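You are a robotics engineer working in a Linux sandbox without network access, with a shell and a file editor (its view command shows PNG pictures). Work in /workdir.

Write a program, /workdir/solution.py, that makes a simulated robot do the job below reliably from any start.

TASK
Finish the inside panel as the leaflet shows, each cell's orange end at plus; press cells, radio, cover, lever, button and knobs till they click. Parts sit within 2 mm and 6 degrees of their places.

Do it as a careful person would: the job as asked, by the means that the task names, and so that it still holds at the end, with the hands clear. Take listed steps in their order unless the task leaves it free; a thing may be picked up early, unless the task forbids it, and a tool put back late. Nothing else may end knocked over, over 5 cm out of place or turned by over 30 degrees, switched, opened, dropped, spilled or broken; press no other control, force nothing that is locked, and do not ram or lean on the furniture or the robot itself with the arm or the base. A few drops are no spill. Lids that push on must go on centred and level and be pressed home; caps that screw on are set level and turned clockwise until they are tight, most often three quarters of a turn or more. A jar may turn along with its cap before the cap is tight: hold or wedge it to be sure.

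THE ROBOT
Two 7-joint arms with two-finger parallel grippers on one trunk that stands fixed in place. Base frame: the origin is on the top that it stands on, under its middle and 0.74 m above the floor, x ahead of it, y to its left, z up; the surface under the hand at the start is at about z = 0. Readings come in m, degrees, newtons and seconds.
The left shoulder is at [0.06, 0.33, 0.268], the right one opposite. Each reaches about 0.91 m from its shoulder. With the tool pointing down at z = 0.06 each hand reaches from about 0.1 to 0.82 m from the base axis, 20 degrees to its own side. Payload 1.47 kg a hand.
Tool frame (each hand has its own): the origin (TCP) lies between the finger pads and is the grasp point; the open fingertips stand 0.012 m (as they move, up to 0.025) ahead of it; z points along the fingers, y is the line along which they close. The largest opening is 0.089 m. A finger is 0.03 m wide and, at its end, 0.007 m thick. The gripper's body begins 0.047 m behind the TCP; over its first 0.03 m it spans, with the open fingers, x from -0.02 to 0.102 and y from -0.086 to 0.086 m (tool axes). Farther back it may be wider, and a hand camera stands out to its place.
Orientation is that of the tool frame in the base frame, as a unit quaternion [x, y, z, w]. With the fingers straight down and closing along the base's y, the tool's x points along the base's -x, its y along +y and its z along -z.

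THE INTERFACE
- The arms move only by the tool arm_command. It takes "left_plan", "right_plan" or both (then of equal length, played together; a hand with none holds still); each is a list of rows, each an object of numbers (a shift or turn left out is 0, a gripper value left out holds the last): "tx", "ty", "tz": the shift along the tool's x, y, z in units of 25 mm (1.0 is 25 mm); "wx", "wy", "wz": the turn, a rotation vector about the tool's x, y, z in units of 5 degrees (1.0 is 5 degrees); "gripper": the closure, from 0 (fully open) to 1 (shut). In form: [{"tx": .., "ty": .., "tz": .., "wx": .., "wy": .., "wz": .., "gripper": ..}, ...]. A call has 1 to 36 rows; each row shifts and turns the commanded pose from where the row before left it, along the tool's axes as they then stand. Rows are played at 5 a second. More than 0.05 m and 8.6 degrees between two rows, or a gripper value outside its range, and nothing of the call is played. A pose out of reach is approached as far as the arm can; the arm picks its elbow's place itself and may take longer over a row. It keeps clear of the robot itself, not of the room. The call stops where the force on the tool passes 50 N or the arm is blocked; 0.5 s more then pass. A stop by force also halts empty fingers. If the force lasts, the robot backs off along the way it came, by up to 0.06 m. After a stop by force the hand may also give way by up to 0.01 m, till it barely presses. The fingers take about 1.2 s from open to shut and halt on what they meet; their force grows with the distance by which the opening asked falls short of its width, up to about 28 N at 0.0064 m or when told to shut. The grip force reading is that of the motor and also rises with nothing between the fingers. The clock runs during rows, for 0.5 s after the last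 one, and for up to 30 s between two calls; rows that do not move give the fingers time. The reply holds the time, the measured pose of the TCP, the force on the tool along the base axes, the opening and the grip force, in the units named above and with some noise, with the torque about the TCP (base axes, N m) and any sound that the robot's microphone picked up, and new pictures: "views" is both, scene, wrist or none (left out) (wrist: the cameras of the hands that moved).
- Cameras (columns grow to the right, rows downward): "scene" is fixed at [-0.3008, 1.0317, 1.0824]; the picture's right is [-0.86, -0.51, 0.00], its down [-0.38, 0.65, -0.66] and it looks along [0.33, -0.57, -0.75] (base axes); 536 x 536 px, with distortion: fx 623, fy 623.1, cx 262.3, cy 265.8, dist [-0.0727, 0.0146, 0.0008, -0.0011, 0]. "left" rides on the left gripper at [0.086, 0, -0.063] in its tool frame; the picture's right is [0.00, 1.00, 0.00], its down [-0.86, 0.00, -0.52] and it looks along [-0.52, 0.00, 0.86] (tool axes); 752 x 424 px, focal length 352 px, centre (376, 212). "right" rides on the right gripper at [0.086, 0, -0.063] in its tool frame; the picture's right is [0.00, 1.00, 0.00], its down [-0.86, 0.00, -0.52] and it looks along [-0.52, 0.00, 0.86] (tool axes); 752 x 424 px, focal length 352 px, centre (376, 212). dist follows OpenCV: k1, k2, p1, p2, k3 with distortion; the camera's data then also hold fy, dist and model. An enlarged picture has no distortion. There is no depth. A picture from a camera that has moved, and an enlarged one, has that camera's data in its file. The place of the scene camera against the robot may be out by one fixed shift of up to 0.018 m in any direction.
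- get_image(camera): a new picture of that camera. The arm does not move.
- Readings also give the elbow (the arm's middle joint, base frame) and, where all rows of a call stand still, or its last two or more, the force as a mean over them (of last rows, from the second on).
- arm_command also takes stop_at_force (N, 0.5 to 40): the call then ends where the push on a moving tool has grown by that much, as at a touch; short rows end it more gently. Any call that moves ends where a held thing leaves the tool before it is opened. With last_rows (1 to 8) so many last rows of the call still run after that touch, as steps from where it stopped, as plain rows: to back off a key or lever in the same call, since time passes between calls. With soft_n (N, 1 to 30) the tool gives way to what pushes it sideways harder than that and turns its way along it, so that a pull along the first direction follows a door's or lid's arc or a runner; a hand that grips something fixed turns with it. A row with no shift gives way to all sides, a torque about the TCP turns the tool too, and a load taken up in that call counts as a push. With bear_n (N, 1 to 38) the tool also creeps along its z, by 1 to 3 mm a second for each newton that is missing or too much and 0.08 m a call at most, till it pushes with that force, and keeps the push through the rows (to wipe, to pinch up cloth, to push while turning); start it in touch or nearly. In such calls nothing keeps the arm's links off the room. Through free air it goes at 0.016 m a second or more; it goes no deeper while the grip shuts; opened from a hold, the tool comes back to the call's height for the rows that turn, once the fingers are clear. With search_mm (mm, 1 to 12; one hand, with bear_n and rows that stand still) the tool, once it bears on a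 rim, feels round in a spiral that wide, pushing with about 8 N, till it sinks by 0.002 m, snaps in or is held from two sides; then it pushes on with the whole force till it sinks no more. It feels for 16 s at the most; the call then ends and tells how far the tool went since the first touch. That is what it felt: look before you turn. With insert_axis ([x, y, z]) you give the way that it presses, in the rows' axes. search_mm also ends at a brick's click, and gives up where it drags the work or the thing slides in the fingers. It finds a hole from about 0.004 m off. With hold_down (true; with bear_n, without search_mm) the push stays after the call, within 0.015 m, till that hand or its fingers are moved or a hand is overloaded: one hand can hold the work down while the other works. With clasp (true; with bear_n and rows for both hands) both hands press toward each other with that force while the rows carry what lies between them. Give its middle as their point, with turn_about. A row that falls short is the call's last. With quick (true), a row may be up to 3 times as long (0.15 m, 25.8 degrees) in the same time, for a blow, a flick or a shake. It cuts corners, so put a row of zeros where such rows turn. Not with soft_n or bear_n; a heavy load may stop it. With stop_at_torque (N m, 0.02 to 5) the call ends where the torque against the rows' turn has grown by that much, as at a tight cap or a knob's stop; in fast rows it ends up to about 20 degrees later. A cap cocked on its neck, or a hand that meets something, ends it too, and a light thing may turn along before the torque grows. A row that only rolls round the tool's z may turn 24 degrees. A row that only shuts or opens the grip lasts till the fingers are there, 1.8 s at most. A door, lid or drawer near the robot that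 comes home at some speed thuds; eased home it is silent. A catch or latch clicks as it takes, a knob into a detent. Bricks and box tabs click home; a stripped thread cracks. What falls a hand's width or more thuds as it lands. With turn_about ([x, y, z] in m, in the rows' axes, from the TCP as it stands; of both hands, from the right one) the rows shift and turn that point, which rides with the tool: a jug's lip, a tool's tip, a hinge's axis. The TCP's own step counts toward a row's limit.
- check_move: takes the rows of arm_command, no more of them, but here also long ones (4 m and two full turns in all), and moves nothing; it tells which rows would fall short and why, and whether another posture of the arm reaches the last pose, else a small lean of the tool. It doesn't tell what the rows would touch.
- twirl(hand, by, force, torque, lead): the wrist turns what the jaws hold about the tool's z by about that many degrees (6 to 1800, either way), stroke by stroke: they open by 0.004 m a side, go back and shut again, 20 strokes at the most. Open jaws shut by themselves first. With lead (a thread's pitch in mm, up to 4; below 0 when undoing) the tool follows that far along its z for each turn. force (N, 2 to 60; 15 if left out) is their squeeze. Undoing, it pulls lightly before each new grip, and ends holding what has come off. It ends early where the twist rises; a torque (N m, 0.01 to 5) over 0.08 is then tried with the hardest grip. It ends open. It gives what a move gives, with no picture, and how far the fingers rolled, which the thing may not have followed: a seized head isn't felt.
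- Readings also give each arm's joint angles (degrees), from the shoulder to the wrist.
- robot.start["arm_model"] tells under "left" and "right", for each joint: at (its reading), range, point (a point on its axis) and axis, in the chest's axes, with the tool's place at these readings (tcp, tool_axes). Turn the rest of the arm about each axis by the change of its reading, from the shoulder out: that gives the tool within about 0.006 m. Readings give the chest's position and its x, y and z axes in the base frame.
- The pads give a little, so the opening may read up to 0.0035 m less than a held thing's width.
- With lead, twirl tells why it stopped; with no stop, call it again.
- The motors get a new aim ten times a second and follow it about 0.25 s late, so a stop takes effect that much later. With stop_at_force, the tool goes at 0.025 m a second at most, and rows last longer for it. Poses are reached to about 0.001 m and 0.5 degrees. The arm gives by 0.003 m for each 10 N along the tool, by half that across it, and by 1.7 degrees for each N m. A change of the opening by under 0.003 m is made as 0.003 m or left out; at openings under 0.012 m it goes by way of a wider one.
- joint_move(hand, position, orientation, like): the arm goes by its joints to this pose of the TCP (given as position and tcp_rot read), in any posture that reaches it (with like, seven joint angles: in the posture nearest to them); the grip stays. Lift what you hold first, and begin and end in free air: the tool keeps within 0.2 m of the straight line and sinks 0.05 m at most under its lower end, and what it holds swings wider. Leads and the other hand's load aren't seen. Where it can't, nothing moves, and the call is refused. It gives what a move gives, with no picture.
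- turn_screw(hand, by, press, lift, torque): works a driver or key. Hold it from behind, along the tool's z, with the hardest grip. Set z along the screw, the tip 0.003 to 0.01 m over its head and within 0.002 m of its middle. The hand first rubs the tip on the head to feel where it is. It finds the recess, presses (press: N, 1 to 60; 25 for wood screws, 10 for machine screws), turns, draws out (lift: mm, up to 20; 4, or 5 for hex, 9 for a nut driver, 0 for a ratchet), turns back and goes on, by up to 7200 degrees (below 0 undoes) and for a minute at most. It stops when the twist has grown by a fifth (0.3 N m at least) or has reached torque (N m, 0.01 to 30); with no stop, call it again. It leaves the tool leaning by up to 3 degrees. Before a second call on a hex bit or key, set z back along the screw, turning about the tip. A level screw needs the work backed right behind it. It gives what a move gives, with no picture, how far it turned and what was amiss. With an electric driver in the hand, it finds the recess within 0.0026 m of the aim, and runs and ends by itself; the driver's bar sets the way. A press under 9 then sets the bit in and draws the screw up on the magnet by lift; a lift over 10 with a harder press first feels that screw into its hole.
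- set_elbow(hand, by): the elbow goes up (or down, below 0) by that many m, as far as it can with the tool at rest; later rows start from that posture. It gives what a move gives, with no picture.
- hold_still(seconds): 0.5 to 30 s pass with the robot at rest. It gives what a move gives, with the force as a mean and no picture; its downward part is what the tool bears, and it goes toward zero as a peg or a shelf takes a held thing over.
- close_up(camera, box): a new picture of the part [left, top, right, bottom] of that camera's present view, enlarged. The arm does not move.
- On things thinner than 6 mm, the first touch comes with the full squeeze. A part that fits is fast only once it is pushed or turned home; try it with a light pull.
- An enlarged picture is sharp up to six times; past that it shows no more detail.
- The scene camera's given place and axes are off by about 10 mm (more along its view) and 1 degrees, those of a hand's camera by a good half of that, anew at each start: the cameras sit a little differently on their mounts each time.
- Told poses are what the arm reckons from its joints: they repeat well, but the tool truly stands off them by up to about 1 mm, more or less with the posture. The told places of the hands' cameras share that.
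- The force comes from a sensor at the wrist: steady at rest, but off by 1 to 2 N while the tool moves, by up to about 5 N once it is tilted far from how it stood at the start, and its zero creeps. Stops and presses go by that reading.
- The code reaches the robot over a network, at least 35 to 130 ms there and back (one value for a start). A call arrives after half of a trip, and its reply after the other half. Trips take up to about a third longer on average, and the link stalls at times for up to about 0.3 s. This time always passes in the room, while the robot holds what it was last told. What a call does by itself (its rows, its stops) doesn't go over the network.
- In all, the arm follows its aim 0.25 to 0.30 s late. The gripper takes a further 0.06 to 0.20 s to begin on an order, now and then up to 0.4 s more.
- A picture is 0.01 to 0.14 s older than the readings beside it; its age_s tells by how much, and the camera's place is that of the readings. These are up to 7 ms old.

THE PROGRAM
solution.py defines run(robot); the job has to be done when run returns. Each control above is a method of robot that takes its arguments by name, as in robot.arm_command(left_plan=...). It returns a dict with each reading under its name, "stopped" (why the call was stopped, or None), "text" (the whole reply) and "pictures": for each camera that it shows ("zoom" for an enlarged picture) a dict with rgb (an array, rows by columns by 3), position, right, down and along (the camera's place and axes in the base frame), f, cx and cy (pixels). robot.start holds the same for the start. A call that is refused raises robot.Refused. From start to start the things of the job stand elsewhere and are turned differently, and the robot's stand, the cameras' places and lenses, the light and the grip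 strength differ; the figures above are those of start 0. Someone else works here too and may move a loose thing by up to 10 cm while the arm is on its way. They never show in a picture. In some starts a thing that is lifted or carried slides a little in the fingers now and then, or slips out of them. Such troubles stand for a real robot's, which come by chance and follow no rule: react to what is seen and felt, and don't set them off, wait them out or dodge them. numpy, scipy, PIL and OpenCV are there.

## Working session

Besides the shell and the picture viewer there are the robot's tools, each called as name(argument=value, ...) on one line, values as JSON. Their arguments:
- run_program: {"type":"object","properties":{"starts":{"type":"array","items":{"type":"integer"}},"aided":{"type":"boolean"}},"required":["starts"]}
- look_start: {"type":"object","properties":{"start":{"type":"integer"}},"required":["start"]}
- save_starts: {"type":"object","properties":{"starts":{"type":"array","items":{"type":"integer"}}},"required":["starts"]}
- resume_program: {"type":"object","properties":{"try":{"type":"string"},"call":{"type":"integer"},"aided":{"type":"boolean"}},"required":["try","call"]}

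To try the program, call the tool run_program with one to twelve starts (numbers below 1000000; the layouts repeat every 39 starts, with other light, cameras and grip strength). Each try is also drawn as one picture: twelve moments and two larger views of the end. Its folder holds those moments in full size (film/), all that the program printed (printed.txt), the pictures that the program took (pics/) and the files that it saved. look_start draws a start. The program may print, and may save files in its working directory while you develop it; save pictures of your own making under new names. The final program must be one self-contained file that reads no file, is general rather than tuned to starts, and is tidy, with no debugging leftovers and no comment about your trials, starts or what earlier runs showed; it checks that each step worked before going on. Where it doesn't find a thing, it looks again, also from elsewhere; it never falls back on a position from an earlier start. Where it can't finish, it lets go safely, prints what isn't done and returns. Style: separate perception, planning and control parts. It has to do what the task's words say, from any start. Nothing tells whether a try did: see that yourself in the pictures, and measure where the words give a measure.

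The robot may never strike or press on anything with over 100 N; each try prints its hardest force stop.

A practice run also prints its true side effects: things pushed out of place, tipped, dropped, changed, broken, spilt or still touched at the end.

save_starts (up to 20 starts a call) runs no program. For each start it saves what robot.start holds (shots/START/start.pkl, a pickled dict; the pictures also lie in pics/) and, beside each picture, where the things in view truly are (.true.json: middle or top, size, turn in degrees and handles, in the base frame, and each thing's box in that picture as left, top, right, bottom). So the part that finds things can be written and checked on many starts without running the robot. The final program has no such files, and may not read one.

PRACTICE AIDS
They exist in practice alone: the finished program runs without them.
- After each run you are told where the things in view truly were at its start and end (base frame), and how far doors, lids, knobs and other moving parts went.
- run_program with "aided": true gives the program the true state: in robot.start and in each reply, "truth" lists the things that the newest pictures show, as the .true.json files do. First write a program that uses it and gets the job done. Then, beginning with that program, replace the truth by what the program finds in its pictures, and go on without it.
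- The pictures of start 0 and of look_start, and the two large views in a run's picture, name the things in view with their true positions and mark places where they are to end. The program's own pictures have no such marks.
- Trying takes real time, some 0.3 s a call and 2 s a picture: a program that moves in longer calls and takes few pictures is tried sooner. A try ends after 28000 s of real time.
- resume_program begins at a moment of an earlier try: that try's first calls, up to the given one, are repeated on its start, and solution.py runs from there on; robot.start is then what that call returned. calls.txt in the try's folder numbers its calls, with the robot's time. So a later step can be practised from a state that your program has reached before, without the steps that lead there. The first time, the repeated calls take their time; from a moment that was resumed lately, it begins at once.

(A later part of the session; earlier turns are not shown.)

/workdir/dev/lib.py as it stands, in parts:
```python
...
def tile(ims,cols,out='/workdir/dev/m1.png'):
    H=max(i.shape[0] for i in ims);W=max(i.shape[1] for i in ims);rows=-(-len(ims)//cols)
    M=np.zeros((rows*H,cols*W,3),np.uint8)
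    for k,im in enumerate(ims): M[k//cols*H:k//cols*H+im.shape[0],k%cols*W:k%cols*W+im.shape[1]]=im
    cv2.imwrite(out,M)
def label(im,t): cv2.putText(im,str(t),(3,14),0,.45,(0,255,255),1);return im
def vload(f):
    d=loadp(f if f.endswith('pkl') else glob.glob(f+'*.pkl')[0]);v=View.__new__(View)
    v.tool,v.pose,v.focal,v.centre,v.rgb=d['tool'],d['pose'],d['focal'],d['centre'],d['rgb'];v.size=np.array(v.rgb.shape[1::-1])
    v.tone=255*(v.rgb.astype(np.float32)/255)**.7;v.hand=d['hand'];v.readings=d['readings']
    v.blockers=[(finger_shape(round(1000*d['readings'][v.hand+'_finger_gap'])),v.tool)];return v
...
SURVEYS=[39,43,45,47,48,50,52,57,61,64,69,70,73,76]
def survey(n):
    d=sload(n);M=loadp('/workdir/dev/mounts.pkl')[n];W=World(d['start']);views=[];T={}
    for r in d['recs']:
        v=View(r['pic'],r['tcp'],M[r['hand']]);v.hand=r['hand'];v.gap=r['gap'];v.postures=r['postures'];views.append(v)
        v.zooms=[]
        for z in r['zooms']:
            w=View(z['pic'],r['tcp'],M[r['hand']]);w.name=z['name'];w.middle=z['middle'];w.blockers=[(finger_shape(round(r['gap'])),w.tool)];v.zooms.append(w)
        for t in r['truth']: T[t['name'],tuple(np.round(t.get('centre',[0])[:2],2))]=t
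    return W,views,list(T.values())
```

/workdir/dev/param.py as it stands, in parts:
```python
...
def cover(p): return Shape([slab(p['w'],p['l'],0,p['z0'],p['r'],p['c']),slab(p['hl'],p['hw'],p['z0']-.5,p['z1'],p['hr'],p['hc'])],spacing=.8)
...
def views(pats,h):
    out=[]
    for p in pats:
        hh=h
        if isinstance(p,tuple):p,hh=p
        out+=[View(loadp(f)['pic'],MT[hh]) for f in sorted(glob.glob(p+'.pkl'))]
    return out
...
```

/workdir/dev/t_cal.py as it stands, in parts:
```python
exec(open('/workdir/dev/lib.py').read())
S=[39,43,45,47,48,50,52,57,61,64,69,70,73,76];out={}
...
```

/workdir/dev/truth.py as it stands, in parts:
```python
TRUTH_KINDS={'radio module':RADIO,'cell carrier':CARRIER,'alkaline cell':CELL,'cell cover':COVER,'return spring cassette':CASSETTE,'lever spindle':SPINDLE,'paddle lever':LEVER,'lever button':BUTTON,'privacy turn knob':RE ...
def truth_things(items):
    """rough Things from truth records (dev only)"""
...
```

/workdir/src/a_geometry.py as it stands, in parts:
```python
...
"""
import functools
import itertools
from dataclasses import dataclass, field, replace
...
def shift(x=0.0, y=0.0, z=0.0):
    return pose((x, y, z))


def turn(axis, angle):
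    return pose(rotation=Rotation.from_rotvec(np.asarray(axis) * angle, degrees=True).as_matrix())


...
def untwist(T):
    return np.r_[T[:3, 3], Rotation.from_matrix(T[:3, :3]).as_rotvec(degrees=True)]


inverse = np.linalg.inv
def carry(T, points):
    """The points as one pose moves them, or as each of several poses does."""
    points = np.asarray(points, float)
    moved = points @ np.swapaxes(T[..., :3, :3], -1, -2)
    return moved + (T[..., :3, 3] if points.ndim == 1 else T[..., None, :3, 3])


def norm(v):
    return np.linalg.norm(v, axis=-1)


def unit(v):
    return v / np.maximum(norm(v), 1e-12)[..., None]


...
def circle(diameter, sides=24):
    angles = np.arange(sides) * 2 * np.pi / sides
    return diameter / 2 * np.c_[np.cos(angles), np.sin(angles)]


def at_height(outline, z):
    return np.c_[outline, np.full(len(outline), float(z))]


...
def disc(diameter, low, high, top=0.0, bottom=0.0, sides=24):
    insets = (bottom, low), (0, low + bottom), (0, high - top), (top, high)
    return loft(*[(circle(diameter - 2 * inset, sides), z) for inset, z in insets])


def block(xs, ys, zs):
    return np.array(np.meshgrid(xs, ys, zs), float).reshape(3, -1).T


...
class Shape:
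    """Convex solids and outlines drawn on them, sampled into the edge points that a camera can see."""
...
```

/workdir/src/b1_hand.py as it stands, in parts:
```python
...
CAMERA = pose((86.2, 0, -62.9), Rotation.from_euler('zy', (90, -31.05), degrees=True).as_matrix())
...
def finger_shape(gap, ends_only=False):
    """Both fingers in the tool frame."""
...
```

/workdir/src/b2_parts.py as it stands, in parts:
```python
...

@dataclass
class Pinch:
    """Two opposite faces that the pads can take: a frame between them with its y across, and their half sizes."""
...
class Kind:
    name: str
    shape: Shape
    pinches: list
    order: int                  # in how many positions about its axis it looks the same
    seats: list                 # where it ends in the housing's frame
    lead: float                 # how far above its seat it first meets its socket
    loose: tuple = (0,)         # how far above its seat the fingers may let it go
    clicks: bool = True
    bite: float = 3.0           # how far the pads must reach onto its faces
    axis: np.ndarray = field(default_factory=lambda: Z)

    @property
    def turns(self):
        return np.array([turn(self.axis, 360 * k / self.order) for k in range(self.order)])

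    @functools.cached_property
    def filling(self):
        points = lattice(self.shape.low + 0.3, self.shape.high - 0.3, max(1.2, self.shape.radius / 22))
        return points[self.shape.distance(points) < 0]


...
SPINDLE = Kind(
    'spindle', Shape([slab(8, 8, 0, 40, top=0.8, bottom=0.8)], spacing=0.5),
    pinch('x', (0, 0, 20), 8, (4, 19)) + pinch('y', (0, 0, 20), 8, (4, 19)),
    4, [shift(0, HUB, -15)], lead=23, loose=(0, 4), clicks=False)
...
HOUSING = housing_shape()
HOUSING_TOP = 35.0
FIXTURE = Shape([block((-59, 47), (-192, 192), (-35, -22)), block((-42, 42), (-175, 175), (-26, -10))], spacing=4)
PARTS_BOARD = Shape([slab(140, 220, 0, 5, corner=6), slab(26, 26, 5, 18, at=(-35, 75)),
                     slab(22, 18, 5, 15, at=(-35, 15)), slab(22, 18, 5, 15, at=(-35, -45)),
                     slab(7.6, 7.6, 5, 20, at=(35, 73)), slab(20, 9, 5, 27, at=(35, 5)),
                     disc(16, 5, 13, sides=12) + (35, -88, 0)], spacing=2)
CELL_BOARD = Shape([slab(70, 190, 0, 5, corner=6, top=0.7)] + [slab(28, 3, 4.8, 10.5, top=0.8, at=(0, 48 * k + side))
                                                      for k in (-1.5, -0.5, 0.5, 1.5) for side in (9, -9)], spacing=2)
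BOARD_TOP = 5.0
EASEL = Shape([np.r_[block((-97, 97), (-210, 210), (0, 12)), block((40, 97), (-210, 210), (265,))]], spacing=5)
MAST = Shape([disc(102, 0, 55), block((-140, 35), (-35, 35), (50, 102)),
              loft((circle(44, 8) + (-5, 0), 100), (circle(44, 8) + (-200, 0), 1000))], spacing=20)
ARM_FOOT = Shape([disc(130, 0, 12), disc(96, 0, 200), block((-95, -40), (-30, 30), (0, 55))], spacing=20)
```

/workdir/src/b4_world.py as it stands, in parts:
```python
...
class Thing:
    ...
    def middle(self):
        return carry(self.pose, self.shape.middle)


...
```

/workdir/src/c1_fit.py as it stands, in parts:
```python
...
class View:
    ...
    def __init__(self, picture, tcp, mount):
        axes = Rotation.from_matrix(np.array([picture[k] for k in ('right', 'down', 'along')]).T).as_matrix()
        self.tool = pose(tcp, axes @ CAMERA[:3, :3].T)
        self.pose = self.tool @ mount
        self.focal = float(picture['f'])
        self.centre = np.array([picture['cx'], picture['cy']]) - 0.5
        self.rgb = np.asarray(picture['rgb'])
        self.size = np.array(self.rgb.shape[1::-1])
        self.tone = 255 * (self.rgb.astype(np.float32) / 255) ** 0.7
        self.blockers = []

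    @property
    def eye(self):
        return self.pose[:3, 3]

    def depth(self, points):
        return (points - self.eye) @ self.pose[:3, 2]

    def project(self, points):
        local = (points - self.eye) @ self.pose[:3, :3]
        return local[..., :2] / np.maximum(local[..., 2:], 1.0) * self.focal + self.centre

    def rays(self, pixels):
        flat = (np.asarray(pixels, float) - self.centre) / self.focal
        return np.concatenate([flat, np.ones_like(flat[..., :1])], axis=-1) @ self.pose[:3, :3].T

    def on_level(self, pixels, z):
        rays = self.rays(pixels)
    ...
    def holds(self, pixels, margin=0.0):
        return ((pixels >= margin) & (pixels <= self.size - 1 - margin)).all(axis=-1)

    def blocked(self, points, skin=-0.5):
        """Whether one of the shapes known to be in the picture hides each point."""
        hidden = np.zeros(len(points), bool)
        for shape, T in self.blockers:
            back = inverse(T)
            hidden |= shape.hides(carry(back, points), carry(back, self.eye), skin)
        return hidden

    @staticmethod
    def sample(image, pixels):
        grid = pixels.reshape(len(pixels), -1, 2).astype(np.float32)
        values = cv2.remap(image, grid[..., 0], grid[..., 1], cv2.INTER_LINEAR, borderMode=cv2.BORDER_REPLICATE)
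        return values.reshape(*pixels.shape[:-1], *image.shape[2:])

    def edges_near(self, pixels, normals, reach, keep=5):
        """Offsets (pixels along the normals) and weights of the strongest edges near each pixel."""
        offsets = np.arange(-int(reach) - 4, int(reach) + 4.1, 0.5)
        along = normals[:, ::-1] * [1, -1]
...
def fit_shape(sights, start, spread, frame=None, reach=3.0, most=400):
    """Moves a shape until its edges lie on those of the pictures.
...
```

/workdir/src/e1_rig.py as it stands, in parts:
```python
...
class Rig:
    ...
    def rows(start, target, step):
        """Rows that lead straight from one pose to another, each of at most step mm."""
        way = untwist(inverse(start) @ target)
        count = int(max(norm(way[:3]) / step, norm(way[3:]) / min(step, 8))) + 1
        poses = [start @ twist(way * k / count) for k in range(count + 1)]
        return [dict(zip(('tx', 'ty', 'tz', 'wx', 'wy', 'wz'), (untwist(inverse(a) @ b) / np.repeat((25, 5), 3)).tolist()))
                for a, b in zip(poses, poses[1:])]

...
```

View /workdir/dev/m1.png

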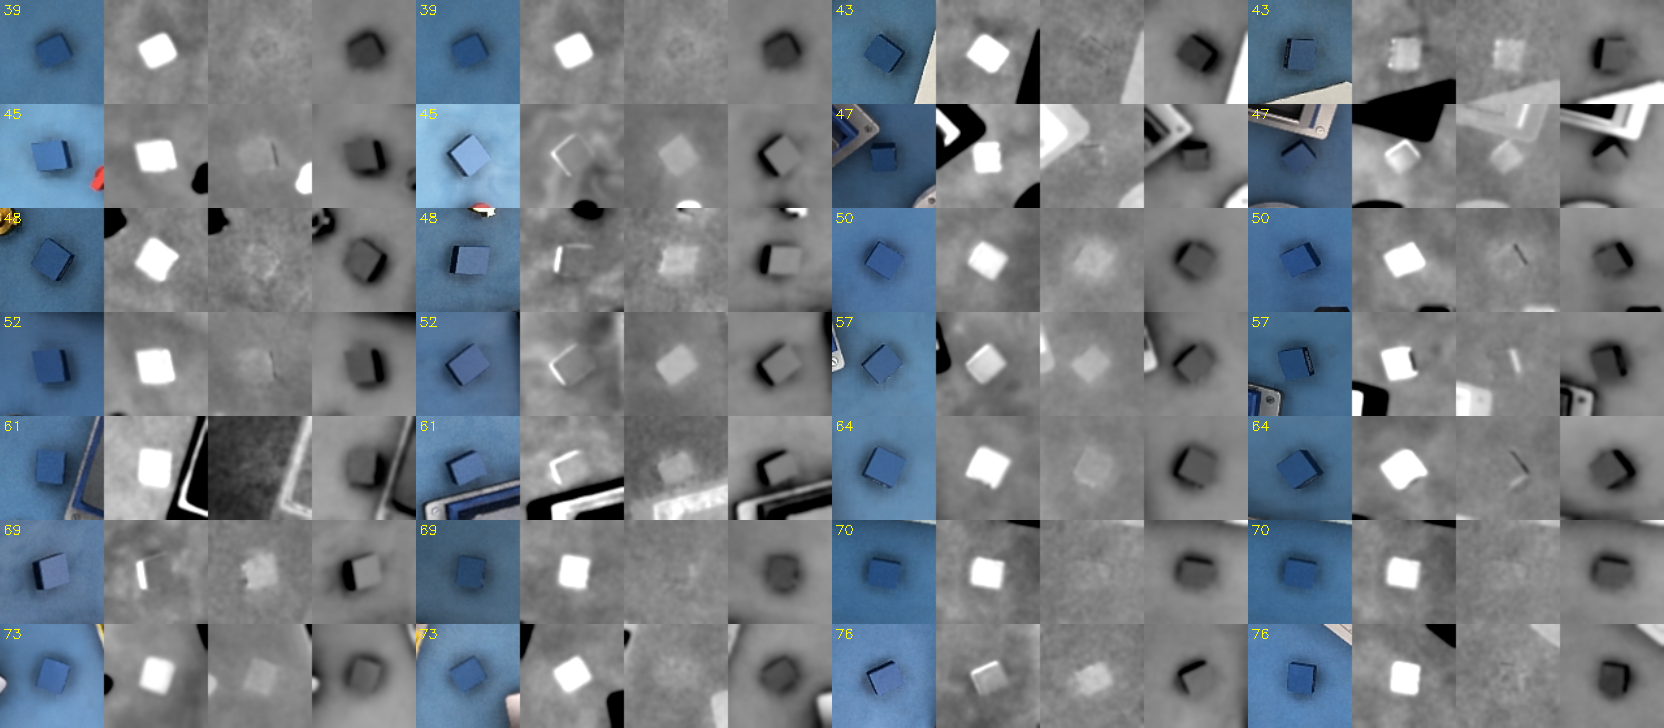

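```bash
cd /workdir; export OMP_NUM_THREADS=1; cat > src/c2_chart.py <<'EOF'
# ======================================================================================
# Perception: a chart of the table, the furniture on it and the patches that may be parts
# ======================================================================================

MAT_SPREAD, BOARD_SPREAD = np.array([0.13, 0.07, 0.5]), np.array([0.2, 0.16, 1.0])


def find_mount(views, gaps):
    """The camera's true pose on its hand, from pictures of the fingers at several gaps."""
    sights = [(view.placed(CAMERA), finger_shape(round(gap, 1), True)) for view, gap in zip(views, gaps)]
    fit = max((fit_shape(sights, CAMERA @ shift(0, y, z) @ inverse(CAMERA), (7, 7, 10, 0.7, 0.7, 0.7), CAMERA, 9, 150)
               for y in (-6, 6) for z in (-15, 0, 15)), key=lambda fit: fit.support)
    fit = fit_shape(sights, fit.pose, (2, 2, 2, 0.6, 0.6, 0.6), fit.pose @ CAMERA, 1.5)
    return inverse(fit.pose) @ CAMERA, fit.support


def unlike(view, ground, spread):
    """How far each pixel's colour is from that of the ground around it; under 1 it counts as ground."""
    if ground.sum() < 200:
        return np.full(ground.shape, 9.0)
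    colour, ground = view.colour[::4, ::4], ground[::4, ::4]
    usual = background = np.median(colour[ground], axis=0)
    for tolerance in (2.2, 1.0):
        weight = (ground & (norm((colour - background) / spread) < tolerance))[..., None]
        sums = cv2.GaussianBlur(np.dstack([colour * weight, weight]).astype(np.float32), (0, 0), 8)
        background = (sums[..., :3] + 0.002 * usual) / (sums[..., 3:] + 0.002)
    return norm((view.colour - cv2.resize(background, view.size)) / spread)


def foreign(view, things):
    """How far each pixel is from looking like the mat or like one of the boards."""
    boards = view.cover([(thing.shape, thing.pose) for thing in things if thing.shape in BOARDS], 3)
    blue = view.colour[..., 0] > 0.35
    from_mat = unlike(view, blue & ~boards, MAT_SPREAD)
    return np.where(boards, np.minimum(from_mat, unlike(view, boards & ~blue, BOARD_SPREAD)), from_mat)


@dataclass(eq=False)
class Patch:
    """Something on the table that isn't yet known: its outline, and the share of it that has each hue."""
    outline: np.ndarray
    hues: dict

    @property
    def place(self):
        return np.r_[cv2.minAreaRect(self.outline)[0], 10.0]

    @property
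    def size(self):
        return np.sort(cv2.minAreaRect(self.outline)[1])

    def misfit(self, kind):
        """How unlikely it is to be a part of this kind."""
        size = np.sort(kind.shape.high - kind.shape.low)[1:]
        return norm(np.log((self.size + 4) / (size + 4))) * 3 + sum(
            abs(min(share * 4, 1) - (hue in kind.hues)) for hue, share in self.hues.items())


class Chart:
    """The table from above as some views show it, leaving out what the given things explain."""
    PITCH, CORNER, SIZE = 2.0, np.array([-200, -960]), (510, 960)

    def __init__(self, views, things, level=8.0):
        places = np.stack(np.indices(self.SIZE), axis=-1) * self.PITCH + self.CORNER
        places = np.dstack([places, np.full(self.SIZE, level)])
        self.seen, self.strange = np.zeros(self.SIZE), np.zeros(self.SIZE)
        self.hues = {hue: np.zeros(self.SIZE) for hue in HUES}
        for view in views:
            known = [(thing.shape, thing.pose) for thing in things if thing.shape not in BOARDS]
            pixels = view.project(places)
            free = view.sample((~view.cover(known + view.blockers, 4)).astype(np.float32), pixels) > 0.99
            weight = (free & view.holds(pixels, 2)) * unit(view.eye - places)[..., 2] ** 4
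            strange = np.clip(view.sample(foreign(view, things).astype(np.float32), pixels) - 0.6, 0, 1) * weight
            self.seen += weight
            self.strange += strange
            for hue, total in self.hues.items():
                total += HUES[hue](view.sample(view.colour, pixels)) * strange
        self.share = self.strange / np.maximum(self.seen, 1e-6)
        self.bare = (self.seen > 0) & (self.share < 0.3)

    def place(self, cells):
        return np.asarray(cells) * self.PITCH + self.CORNER

    def inside(self, outline):
        cells = ((outline - self.CORNER) / self.PITCH).round().astype(np.int32)
        return cv2.fillConvexPoly(np.zeros(self.SIZE, np.uint8), cv2.convexHull(cells[:, ::-1].copy()), 1) > 0

    def table(self):
        """The outline of the mat."""
        regions, _ = ndimage.label(ndimage.binary_opening(self.bare, iterations=4))
        areas = np.bincount(regions.ravel())[1:]
        places = self.place(np.argwhere(np.isin(regions, 1 + np.flatnonzero(areas > 0.1 * areas.max()))))
        return places[ConvexHull(places).vertices]

    def patches(self, table):
        strange = (self.share > 0.55) & ndimage.binary_erosion(self.inside(table), iterations=3)
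        strange = ndimage.binary_opening(ndimage.binary_closing(strange), np.ones((3, 3)))
        regions, count = ndimage.label(strange)
        found = []
        for region in (regions == k for k in range(1, count + 1)):
            if region.sum() * self.PITCH ** 2 > 110:
                outline = cv2.convexHull(self.place(np.argwhere(region)).astype(np.float32))[:, 0]
                found.append(Patch(outline, {hue: total[region].sum() / self.strange[region].sum()
                                             for hue, total in self.hues.items()}))
        return found


def best_rectangle(evidence, size, rim=12):
    """Where on the chart a rectangle with evidence inside and none around it lies best."""
    small = cv2.resize(evidence.astype(np.float32), None, fx=0.5, fy=0.5, interpolation=cv2.INTER_AREA)
    pitch, best = 2 * Chart.PITCH, (-np.inf, None)
    half = int(norm(np.add(size, 2 * rim)) / 2 / pitch) + 1
    grid = np.stack(np.mgrid[-half:half + 1, -half:half + 1], axis=-1) * pitch
    for angle in range(-90, 90, 3):
        beyond = (np.abs(grid @ turn(Z, angle)[:2, :2]) - np.divide(size, 2)).max(axis=-1)
        inner, ring = beyond < 0, (beyond >= 0) & (beyond < rim)
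        border = inner & (beyond > -rim)
        scores = cv2.filter2D(small, -1, inner / inner.sum() + 0.5 * (border / border.sum() - ring / ring.sum()),
                              borderType=cv2.BORDER_CONSTANT)
        cell = np.unravel_index(scores.argmax(), scores.shape)
        if scores[cell] > best[0]:
            best = scores[cell], shift(*(np.multiply(cell, pitch) + Chart.PITCH / 2 + Chart.CORNER)) @ turn(Z, angle)
    return best


def find_furniture(views, fixed):
    """The table's outline, and the easel, the fixture and the two boards as things, as far as they are found."""
    chart = Chart(views, fixed, level=5)
    table = chart.table()
    evidence = np.where(chart.inside(table), np.where(chart.seen > 0, 2 * chart.share - 1, 0), -0.2)
    things = []
    for shape, height in ((EASEL, 0), (FIXTURE, HOUSING_TOP), (PARTS_BOARD, 0), (CELL_BOARD, 0)):
        score, T = best_rectangle(evidence, (shape.high - shape.low)[:2])
        fits = []
        for angle in (0, 180):
            start = T @ turn(Z, angle) @ shift(*-shape.middle[:2], height)
            if shape is not EASEL or start[0, 0] > 0:
                sights = [(view, HOUSING if shape is FIXTURE else shape) for view in views]
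                fits.append(fit_shape(sights, start, (6, 6, 0.5, 0.1, 0.1, 2), reach=10))
        fit = max(fits, key=lambda fit: fit.support)
        print(round(score,2),[round(f.support,2) for f in fits],end=' ')
        if score > 0.8:
            things.append(Thing(shape, fit.pose))
            evidence[chart.inside(carry(fit.pose, shape.corners)[:, :2])] = -1
    return table, things
EOF
python3 - <<'EOF'
import re
s=open('/workdir/src/c1_fit.py').read()
s=s.replace('''        self.tone = 255 * (self.rgb.astype(np.float32) / 255) ** 0.7
        self.blockers = []
''','''        self.blockers = []

    @functools.cached_property
    def tone(self):
        return 255 * (self.rgb.astype(np.float32) / 255) ** 0.7

    @functools.cached_property
    def colour(self):
        """For each pixel, in logarithms: how much bluer than red it is, how poor in green, and how bright."""
        levels = np.log(cv2.GaussianBlur(self.rgb.astype(np.float32), (0, 0), 1.5) + 8)
        return levels @ np.array([[-1, 1, 1 / 3], [0, -2, 1 / 3], [1, 1, 1 / 3]], np.float32)

    def placed(self, T):
        """The same picture as if the camera had this pose, with nothing in the way."""
        view = copy.copy(self)
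        view.pose, view.blockers = T, []
        return view
''')
s=s.replace('''    @staticmethod
    def sample(''','''    def cover(self, placed, margin=0.0, shrink=1):
        """The pixels that the (shape, pose) pairs cover, with a margin in mm, in a picture so many times smaller."""
        mask = np.zeros(self.size[::-1] // shrink, np.uint8)
        for shape, T in placed:
            for solid in shape.solids:
                corners = carry(inverse(self.pose) @ T, solid.corners)
                front, back = corners[corners[:, 2] > 30], corners[corners[:, 2] <= 30, None]
                cuts = front + (back - front) * (front[:, 2:] - 30) / (front[:, 2:] - back[..., 2:])
                corners = np.r_[front, cuts.reshape(-1, 3)]
                if margin:
                    corners = (corners[:, None] + at_height(circle(2 * margin, 8), 0)).reshape(-1, 3)
                if len(corners):
                    pixels = (corners[:, :2] / corners[:, 2:] * self.focal + self.centre + 0.5) / shrink - 0.5
                    cv2.fillConvexPoly(mask, cv2.convexHull((pixels * 4).round().astype(np.int32)), 1, shift=2)
        return mask > 0

    @staticmethod
    def sample(''')
open('/workdir/src/c1_fit.py','w').write(s)
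s=open('/workdir/src/a_geometry.py').read()
s=s.replace('import functools\n','import copy\nimport functools\n')
open('/workdir/src/a_geometry.py','w').write(s)
s=open('/workdir/src/b2_parts.py').read()
s=s.replace("BOARD_TOP = 5.0\n","BOARDS, BOARD_TOP = (PARTS_BOARD, CELL_BOARD), 5.0\n")
s=s.replace("    axis: np.ndarray = field(default_factory=lambda: Z)\n","    axis: np.ndarray = field(default_factory=lambda: Z)\n    hues: tuple = ()\n")
s=s.replace("@dataclass\nclass Pinch:",'''# Tests on a view's colour: (blue over red, want of green, brightness), all in logarithms.
HUES = {
    'blue': lambda colour: colour[..., 0] > 0.45,
    'red': lambda colour: (colour[..., 0] < -0.6) & (colour[..., 1] > 0.45),
    'yellow': lambda colour: (colour[..., 0] < -0.6) & (colour[..., 1] < 0.45),
}


@dataclass
class Pinch:''')
open('/workdir/src/b2_parts.py','w').write(s)
s=open('/workdir/dev/lib.py').read()
s=s.replace("v.postures=r['postures'];views.append(v)","v.postures=r['postures'];views.append(v);v.blockers=[(finger_shape(round(r['gap'])),v.tool)]")
s=s.replace("    v.tone=255*(v.rgb.astype(np.float32)/255)**.7;","    ")
open('/workdir/dev/lib.py','w').write(s)
EOF
cat > dev/t_furn.py <<'EOF'
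exec(open('/workdir/dev/lib.py').read());exec(open('/workdir/dev/truth.py').read())
ims=[]
for n in list(map(int,sys.argv[1:])) or SURVEYS:
    W,V,T=survey(n);t0=time.time();print(n,end=' ')
    table,F=find_furniture(V,W.things);TT=truth_things(T)
    print(round(time.time()-t0),'s')
    for f in F:
        t=[t for t in TT if t.shape is f.shape]
        print('   ',untwist(inverse(t[0].pose)@f.pose)[[0,1,2,5]].round(1) if t else None,end='')
    print(flush=True)
    C=Chart(V,W.things,5);im=np.dstack([C.share*255]*3).astype(np.uint8);im[C.seen==0]=(0,0,90)
    for f in F: cv2.polylines(im,[cv2.convexHull(((carry(f.pose,f.shape.corners)[:,:2]-C.CORNER)/2)[:,::-1].astype(np.int32))],True,(0,255,0))
    cv2.polylines(im,[((table-C.CORNER)/2)[:,::-1].astype(np.int32)],True,(255,0,0))
    ims.append(label(cv2.resize(im[::-1,::-1],None,fx=.6,fy=.6,interpolation=cv2.INTER_AREA),n))
tile(ims,3)
EOF
python3 dev/t_furn.py 39 43 45 50 61 76
```

```text
39 1.39 [np.float64(0.44)] 1.68 [np.float64(0.5), np.float64(0.35)] 1.62 [np.float64(0.58), np.float64(0.37)] 1.66 [np.float64(0.47), np.float64(0.48)] 7 s
    [ 1.4  5.5  0.7 -0. ]    [ 0.6 -0.6 -1.  -0.1]    [ 0.7 -0.1 -2.  -0.4]    [   0.4   -1.5   -0.3 -179.9]
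43 1.39 [np.float64(0.45)] 1.67 [np.float64(0.55), np.float64(0.42)] 1.7 [np.float64(0.6), np.float64(0.44)] 1.65 [np.float64(0.56), np.float64(0.55)] 8 s
    [ 2.4 -0.9  1.3 -0.1]    [-0.2  1.8  0.3  0.3]    [-0.2  0.4  1.   0.1]    [ 0.2 -0.3 -0.6 -0. ]
45 1.25 [np.float64(0.51)] 1.67 [np.float64(0.48), np.float64(0.29)] 1.69 [np.float64(0.53), np.float64(0.43)] 1.58 [np.float64(0.4), np.float64(0.4)] 10 s
    [ 7.1 -0.5 -1.2 -0.4]    [1.1 0.7 0.6 0.1]    [ 0.6  0.7 -1.4  0.1]    [ 2.1  2.8 -0.3 -0.3]
50 1.29 [np.float64(0.57)] 1.67 [np.float64(0.61), np.float64(0.43)] 1.69 [np.float64(0.66), np.float64(0.48)] 1.73 [np.float64(0.63), np.float64(0.62)] 9 s
    [ 4.6 -0.8 -0.6 -0.1]    [-0.2  0.5 -0.2 -0.2]    [-0.2  0.5 -0.9  0.6]    [ 0.2 -0.1 -0.1 -0.2]
61 1.51 [np.float64(0.48)] 1.63 [np.float64(0.53), np.float64(0.4)] 1.67 [np.float64(0.48), np.float64(0.34)] 1.69 [np.float64(0.69), np.float64(0.69)] 9 s
    [ 6.7  0.2  0.4 -0.5]    [-0.2  0.2  0.2  0.2]    [-0.1  0.1 -1.2  0.1]    [  0.1  -0.4  -0.5 179.8]
76 1.36 [np.float64(0.49)] 1.66 [np.float64(0.52), np.float64(0.37)] 1.67 [np.float64(0.6), np.float64(0.44)] 1.63 [np.float64(0.48), np.float64(0.48)] 9 s
    [ 0.3 -3.7 -0.6  0.5]    [ 0.6 -0.4  1.2 -0.2]    [-0.9 -1.5  0.6  0.1]    [   0.9   -0.2   -2.4 -179.7]
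```

View /workdir/dev/m1.png

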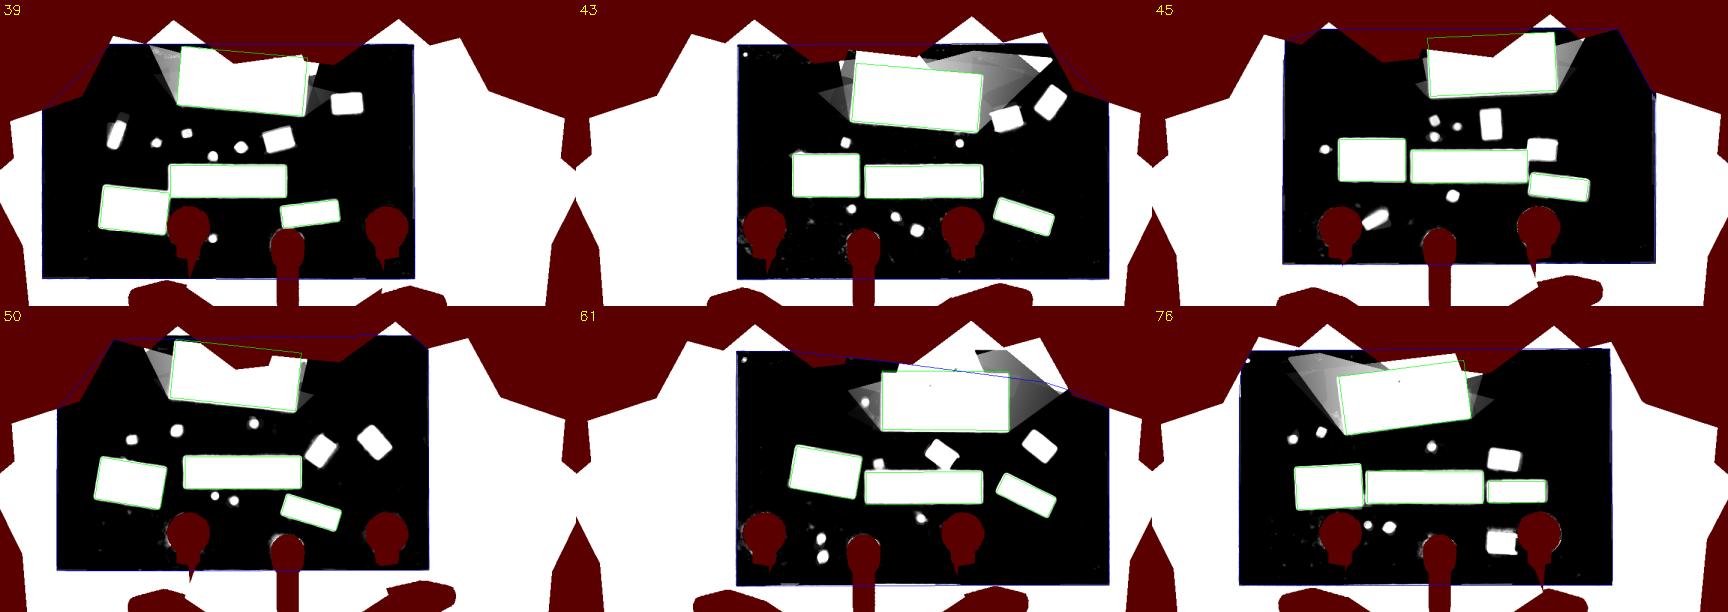

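```bash
cd /workdir; export OMP_NUM_THREADS=1; python3 - <<'EOF'
exec(open('/workdir/dev/lib.py').read());exec(open('/workdir/dev/truth.py').read())
ims=[]
for n,ks in((61,(3,4,5,6)),(76,(0,5))):
    W,V,T=survey(n);TT=truth_things(T)
    for k in ks:
        v=V[k];im=v.rgb[:,:,::-1].copy()
        for t in TT+W.things:
            if t.shape in(EASEL,MAST,ARM_FOOT,FIXTURE):
                for s in t.shape.solids:
                    for a,b,_,_ in s.edges:
                        P=carry(t.pose,np.linspace(a,b,200));P=P[v.depth(P)>30]
                        for u in v.project(P).round().astype(int):
                            if 0<=u[0]<752 and 0<=u[1]<424: im[u[1],u[0]]=(0,0,255)
        ims.append(im)
tile(ims,2)
EOF
```

```text
(no output)
```

View /workdir/dev/m1.png

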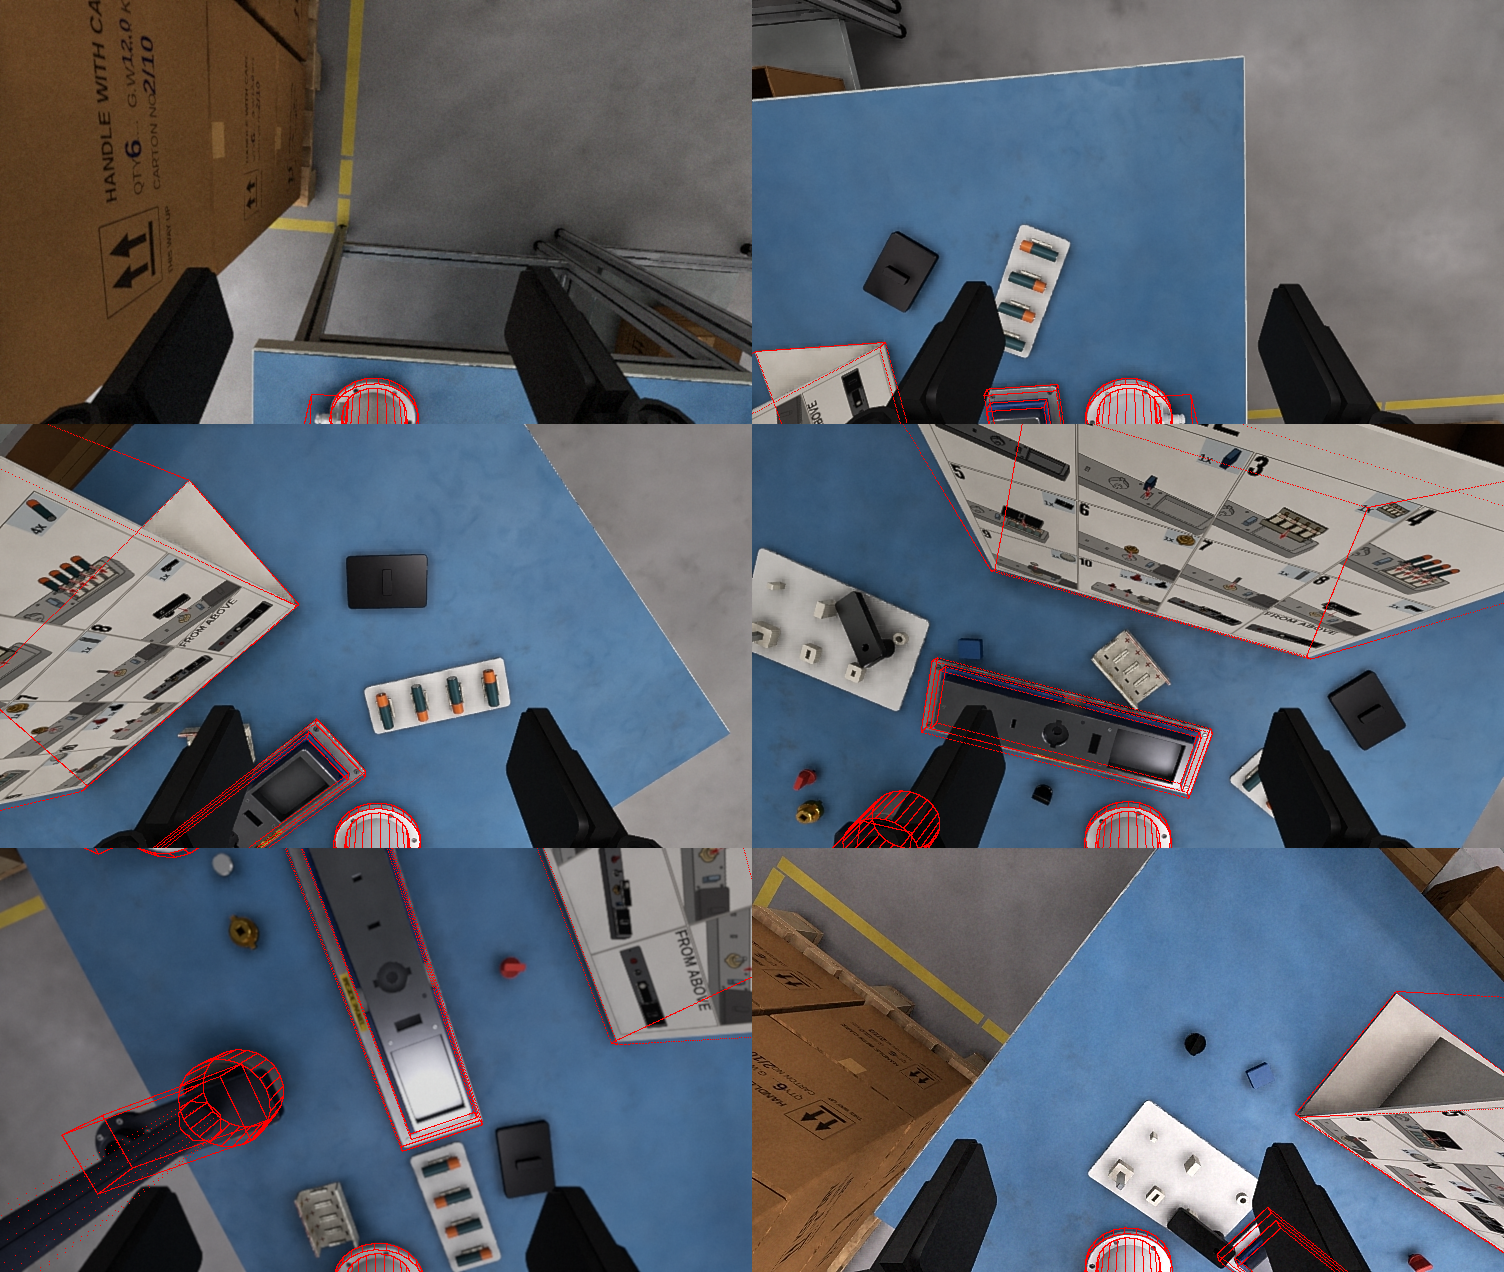

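```bash
cd /workdir; export OMP_NUM_THREADS=1; python3 - <<'EOF'
exec(open('/workdir/dev/lib.py').read());exec(open('/workdir/dev/truth.py').read())
data=[]
for n in SURVEYS:
    W,V,T=survey(n)
    o=[t for t in T if t['name'] not in TRUTH_KINDS and not any(k in t['name'] for k in('board','inside'))]
    print(n,[(t['name'][-6:],t['centre'],t.get('size'),t.get('foot_top_z',t.get('top_z'))) for t in o if t['centre'][0]<0.3][:3])
    data.append((V,[t for t in truth_things(T) if t.shape is EASEL][0].pose))
for front in(-97,-94):
  for top in range(-10,80,10):
    S=Shape([np.r_[block((front,97),(-210,210),(0,3)),block((top,top+3),(-210,210),(265,))]],spacing=5)
    print(front,top,np.mean([fit_shape([(v,S) for v in V],T,(3,3,.3,.05,.05,1),reach=3,most=150).support for V,T in data[:5]]).round(3),end=' | ')
EOF
```

```text
39 []
43 [('carton', [-0.36, 0.71, 0.154], [0.38, 0.37, 0.3], [0.004, 0.304])]
45 [('carton', [-0.31, 0.81, 0.154], [0.38, 0.37, 0.3], [0.004, 0.304])]
47 [('carton', [-0.31, 0.76, 0.154], [0.38, 0.37, 0.3], [0.004, 0.304])]
48 []
50 []
52 [('carton', [-0.31, 0.76, 0.154], [0.38, 0.37, 0.3], [0.004, 0.304])]
57 []
61 [('carton', [-0.36, 0.71, 0.154], [0.38, 0.37, 0.3], [0.004, 0.304])]
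64 []
69 [('carton', [-0.31, 0.76, 0.154], [0.38, 0.37, 0.3], [0.004, 0.304])]
70 [('carton', [-0.36, 0.71, 0.154], [0.38, 0.37, 0.3], [0.004, 0.304])]
73 []
76 []
-97 -10 0.425 | -97 0 0.432 | -97 10 0.468 | -97 20 0.477 | -97 30 0.491 | -97 40 0.503 | -97 50 0.531 | -97 60 0.51 | -97 70 0.493 | -94 -10 0.458 | -94 0 0.461 | -94 10 0.466 | -94 20 0.474 | -94 30 0.486 | -94 40 0.495 | -94 50 0.534 | -94 60 0.55 | -94 70 0.517 | 
```

```bash
cd /workdir; export OMP_NUM_THREADS=1; python3 - <<'EOF'
s=open('/workdir/src/b2_parts.py').read()
s=s.replace("EASEL = Shape([np.r_[block((-97, 97), (-210, 210), (0, 12)), block((40, 97), (-210, 210), (265,))]], spacing=5)",
"EASEL = Shape([np.r_[block((-96, 97), (-210, 210), (0, 3)), block((55, 97), (-210, 210), (265,))]], spacing=5)")
s=s.replace("""    'red': lambda colour: (colour[..., 0] < -0.6) & (colour[..., 1] > 0.45),
    'yellow': lambda colour: (colour[..., 0] < -0.6) & (colour[..., 1] < 0.45),
""","""    'red': lambda colour: (colour[..., 0] < -0.6) & (colour[..., 1] > 0.45),
    'yellow': lambda colour: (colour[..., 0] < -0.6) & (colour[..., 1] < 0.45),
""")
s=s.replace("MAST = Shape([disc(102, 0, 55)","MAST = Shape([disc(106, 0, 55)")
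open('/workdir/src/b2_parts.py','w').write(s)
s=open('/workdir/src/c2_chart.py').read()
s=s.replace("        print(round(score,2),[round(f.support,2) for f in fits],end=' ')\n","")
s=s.replace("""            things.append(Thing(shape, fit.pose))
""","""            things += [Thing(shape, fit.pose)] + [Thing(HOUSING, fit.pose)] * (shape is FIXTURE)
""")
open('/workdir/src/c2_chart.py','w').write(s)
EOF
cat > dev/t_patch.py <<'EOF'
exec(open('/workdir/dev/lib.py').read());exec(open('/workdir/dev/truth.py').read())
ims=[];rows=[]
for n in list(map(int,sys.argv[1:])) or SURVEYS:
    W,V,T=survey(n);t0=time.time()
    table,F=find_furniture(V,W.things);TT=[t for t in truth_things(T) if t.kind]
    C=Chart(V,W.things+F);Ps=C.patches(table);print(n,len(F),len(Ps),round(time.time()-t0),'s',end=' ')
    used=set()
    for t in TT:
        d=[-cv2.pointPolygonTest(p.outline,tuple(t.middle[:2]),True) for p in Ps];k=int(np.argmin(d))
        if d[k]>5: print('MISSED',t.kind.name,end=' ') if t.kind is not SPINDLE else 0
        else: used.add(k);rows.append((t.kind.name,*Ps[k].size,*Ps[k].hues.values(),norm(Ps[k].place-t.middle)))
    print('extra',[(p.place[:2].round().tolist(),p.size.round().tolist()) for k,p in enumerate(Ps) if k not in used],flush=True)
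    im=np.dstack([C.share*255]*3).astype(np.uint8);im[C.seen==0]=(0,0,90)
    for p in Ps: cv2.polylines(im,[((p.outline-C.CORNER)/2)[:,::-1].astype(np.int32)],True,(0,255,0))
    ims.append(label(cv2.resize(im[60:440,80:880][::-1,::-1],None,fx=.75,fy=.75,interpolation=cv2.INTER_AREA),n))
tile(ims,3)
for name in dict.fromkeys(r[0] for r in rows):
    a=np.array([r[1:] for r in rows if r[0]==name]);print(name,len(a),a.min(0),np.median(a,0),a.max(0))
EOF
python3 dev/t_patch.py
```

```text
39 5 12 10 s extra []
43 5 14 10 s MISSED lever extra [([266.0, 172.0], [30.0, 42.0]), ([305.0, 214.0], [17.0, 23.0]), ([636.0, 392.0], [12.0, 12.0])]
45 5 12 11 s extra []
47 5 12 11 s extra []
48 5 12 11 s extra []
50 5 13 11 s extra [([48.0, 40.0], [8.0, 26.0])]
52 5 12 10 s extra []
57 5 13 9 s extra [([62.0, 13.0], [8.0, 22.0])]
61 5 13 11 s extra [([640.0, 395.0], [12.0, 14.0])]
64 5 12 12 s extra []
69 5 15 12 s extra [([-58.0, 60.0], [4.0, 20.0]), ([486.0, -350.0], [4.0, 20.0]), ([684.0, 448.0], [12.0, 12.0])]
70 5 13 12 s extra [([638.0, 392.0], [12.0, 12.0])]
73 5 12 9 s extra []
76 5 13 11 s extra [([635.0, 636.0], [10.0, 12.0])]
carrier 14 [70.14 97.12  0.    0.    0.    1.03] [74.18 98.64  0.01  0.    0.    1.73] [ 81.57 102.07   0.07   0.     0.     2.78]
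cassette 14 [34.   38.18  0.01  0.    0.33  1.  ] [36.38 40.    0.05  0.    0.57  1.73] [39.6  46.    0.1   0.    0.61  3.32]
radio 14 [26.   29.4   0.89  0.    0.    5.  ] [29.09 31.81  1.    0.    0.    5.33] [33.52 38.    1.    0.    0.    6.38]
cell 56 [14.68 46.    0.    0.    0.15  2.01] [16.99 49.18  0.09  0.    0.27  3.25] [18.92 52.77  0.43  0.    0.39  5.48]
cover 14 [ 69.26 102.48   0.     0.     0.     1.05] [ 71.54 104.97   0.06   0.     0.     1.89] [ 73.94 107.05   0.15   0.     0.     3.18]
lever 13 [31.24 78.    0.    0.    0.    0.64] [46.2  96.56  0.12  0.    0.    3.7 ] [ 53.52 105.84   0.29   0.     0.    17.07]
button 14 [22. 24.  0.  0.  0.  3.] [24.   24.    0.09  0.    0.    3.16] [26.   28.    0.2   0.    0.    4.36]
thumb knob 14 [16.   18.    0.    0.    0.    3.16] [26.   30.    0.29  0.    0.    3.61] [30.   32.    0.49  0.    0.    5.98]
privacy knob 14 [22.   26.    0.    0.23  0.    1.8 ] [30.   30.56  0.11  0.44  0.    3.32] [32.   38.    0.17  0.63  0.01  6.4 ]
```

View /workdir/dev/m1.png

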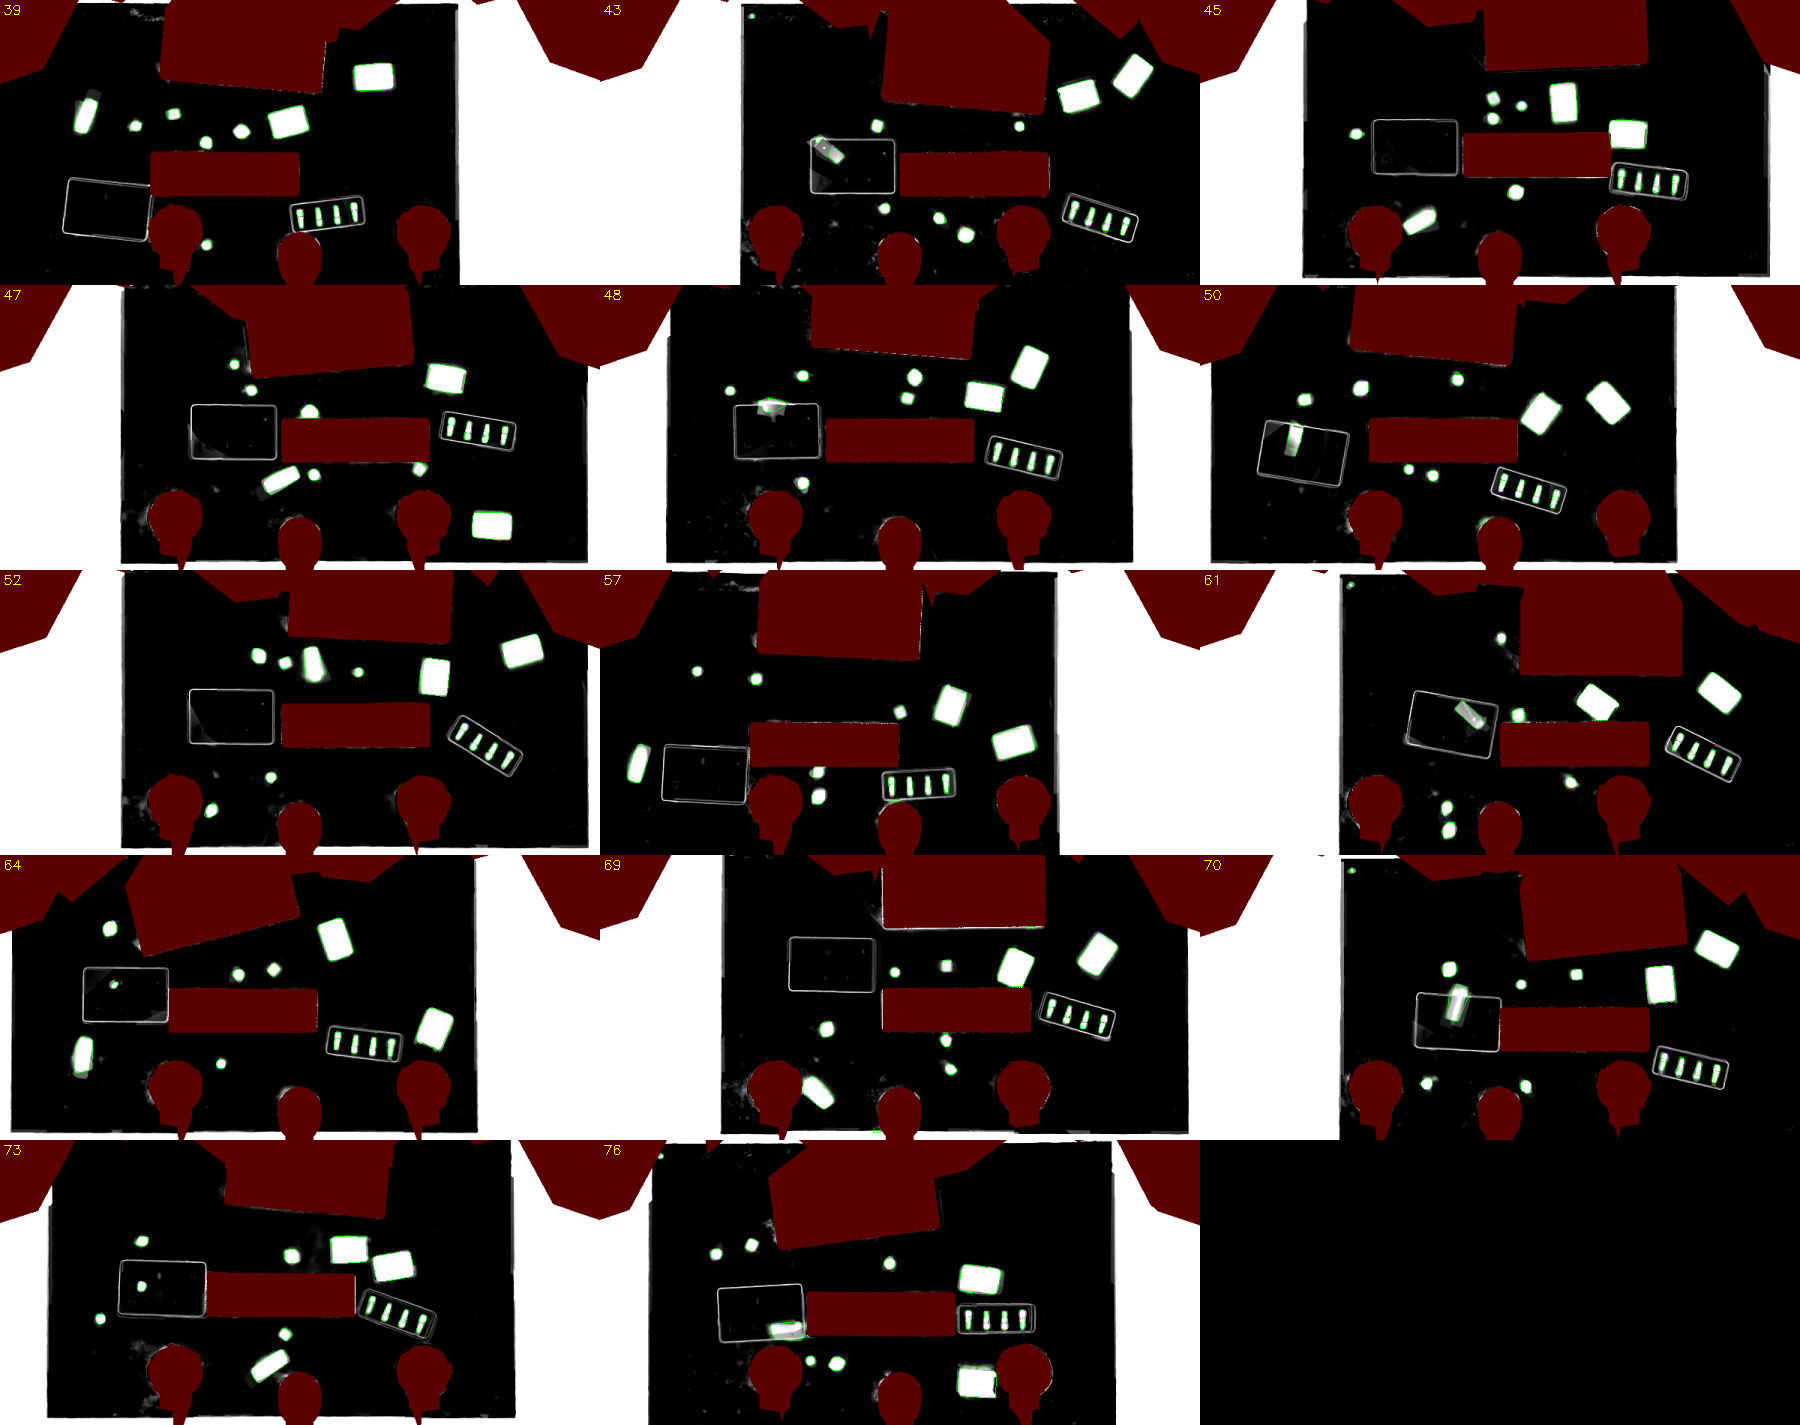

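```bash
cd /workdir; export OMP_NUM_THREADS=1; python3 - <<'EOF'
exec(open('/workdir/dev/lib.py').read());exec(open('/workdir/dev/truth.py').read())
ims=[]
for n in (47,48,61,64,45,52,57):
    W,V,T=survey(n)
    for z in [z for v in V for z in v.zooms if z.name=='radio'][:1]:
        u=z.project(z.middle).round().astype(int);ims.append(cv2.resize((255*(z.rgb/255)**.7).astype(np.uint8)[max(u[1]-110,0):u[1]+110,max(u[0]-110,0):u[0]+110,::-1],(360,360)))
for n in (52,73,43):
    W,V,T=survey(n)
    for z in [z for v in V for z in v.zooms if z.name=='carrier'][:1]: ims.append(cv2.resize(z.rgb[:,164:588,::-1],(360,360)))
tile(ims,5)
EOF
```

```text
(no output)
```

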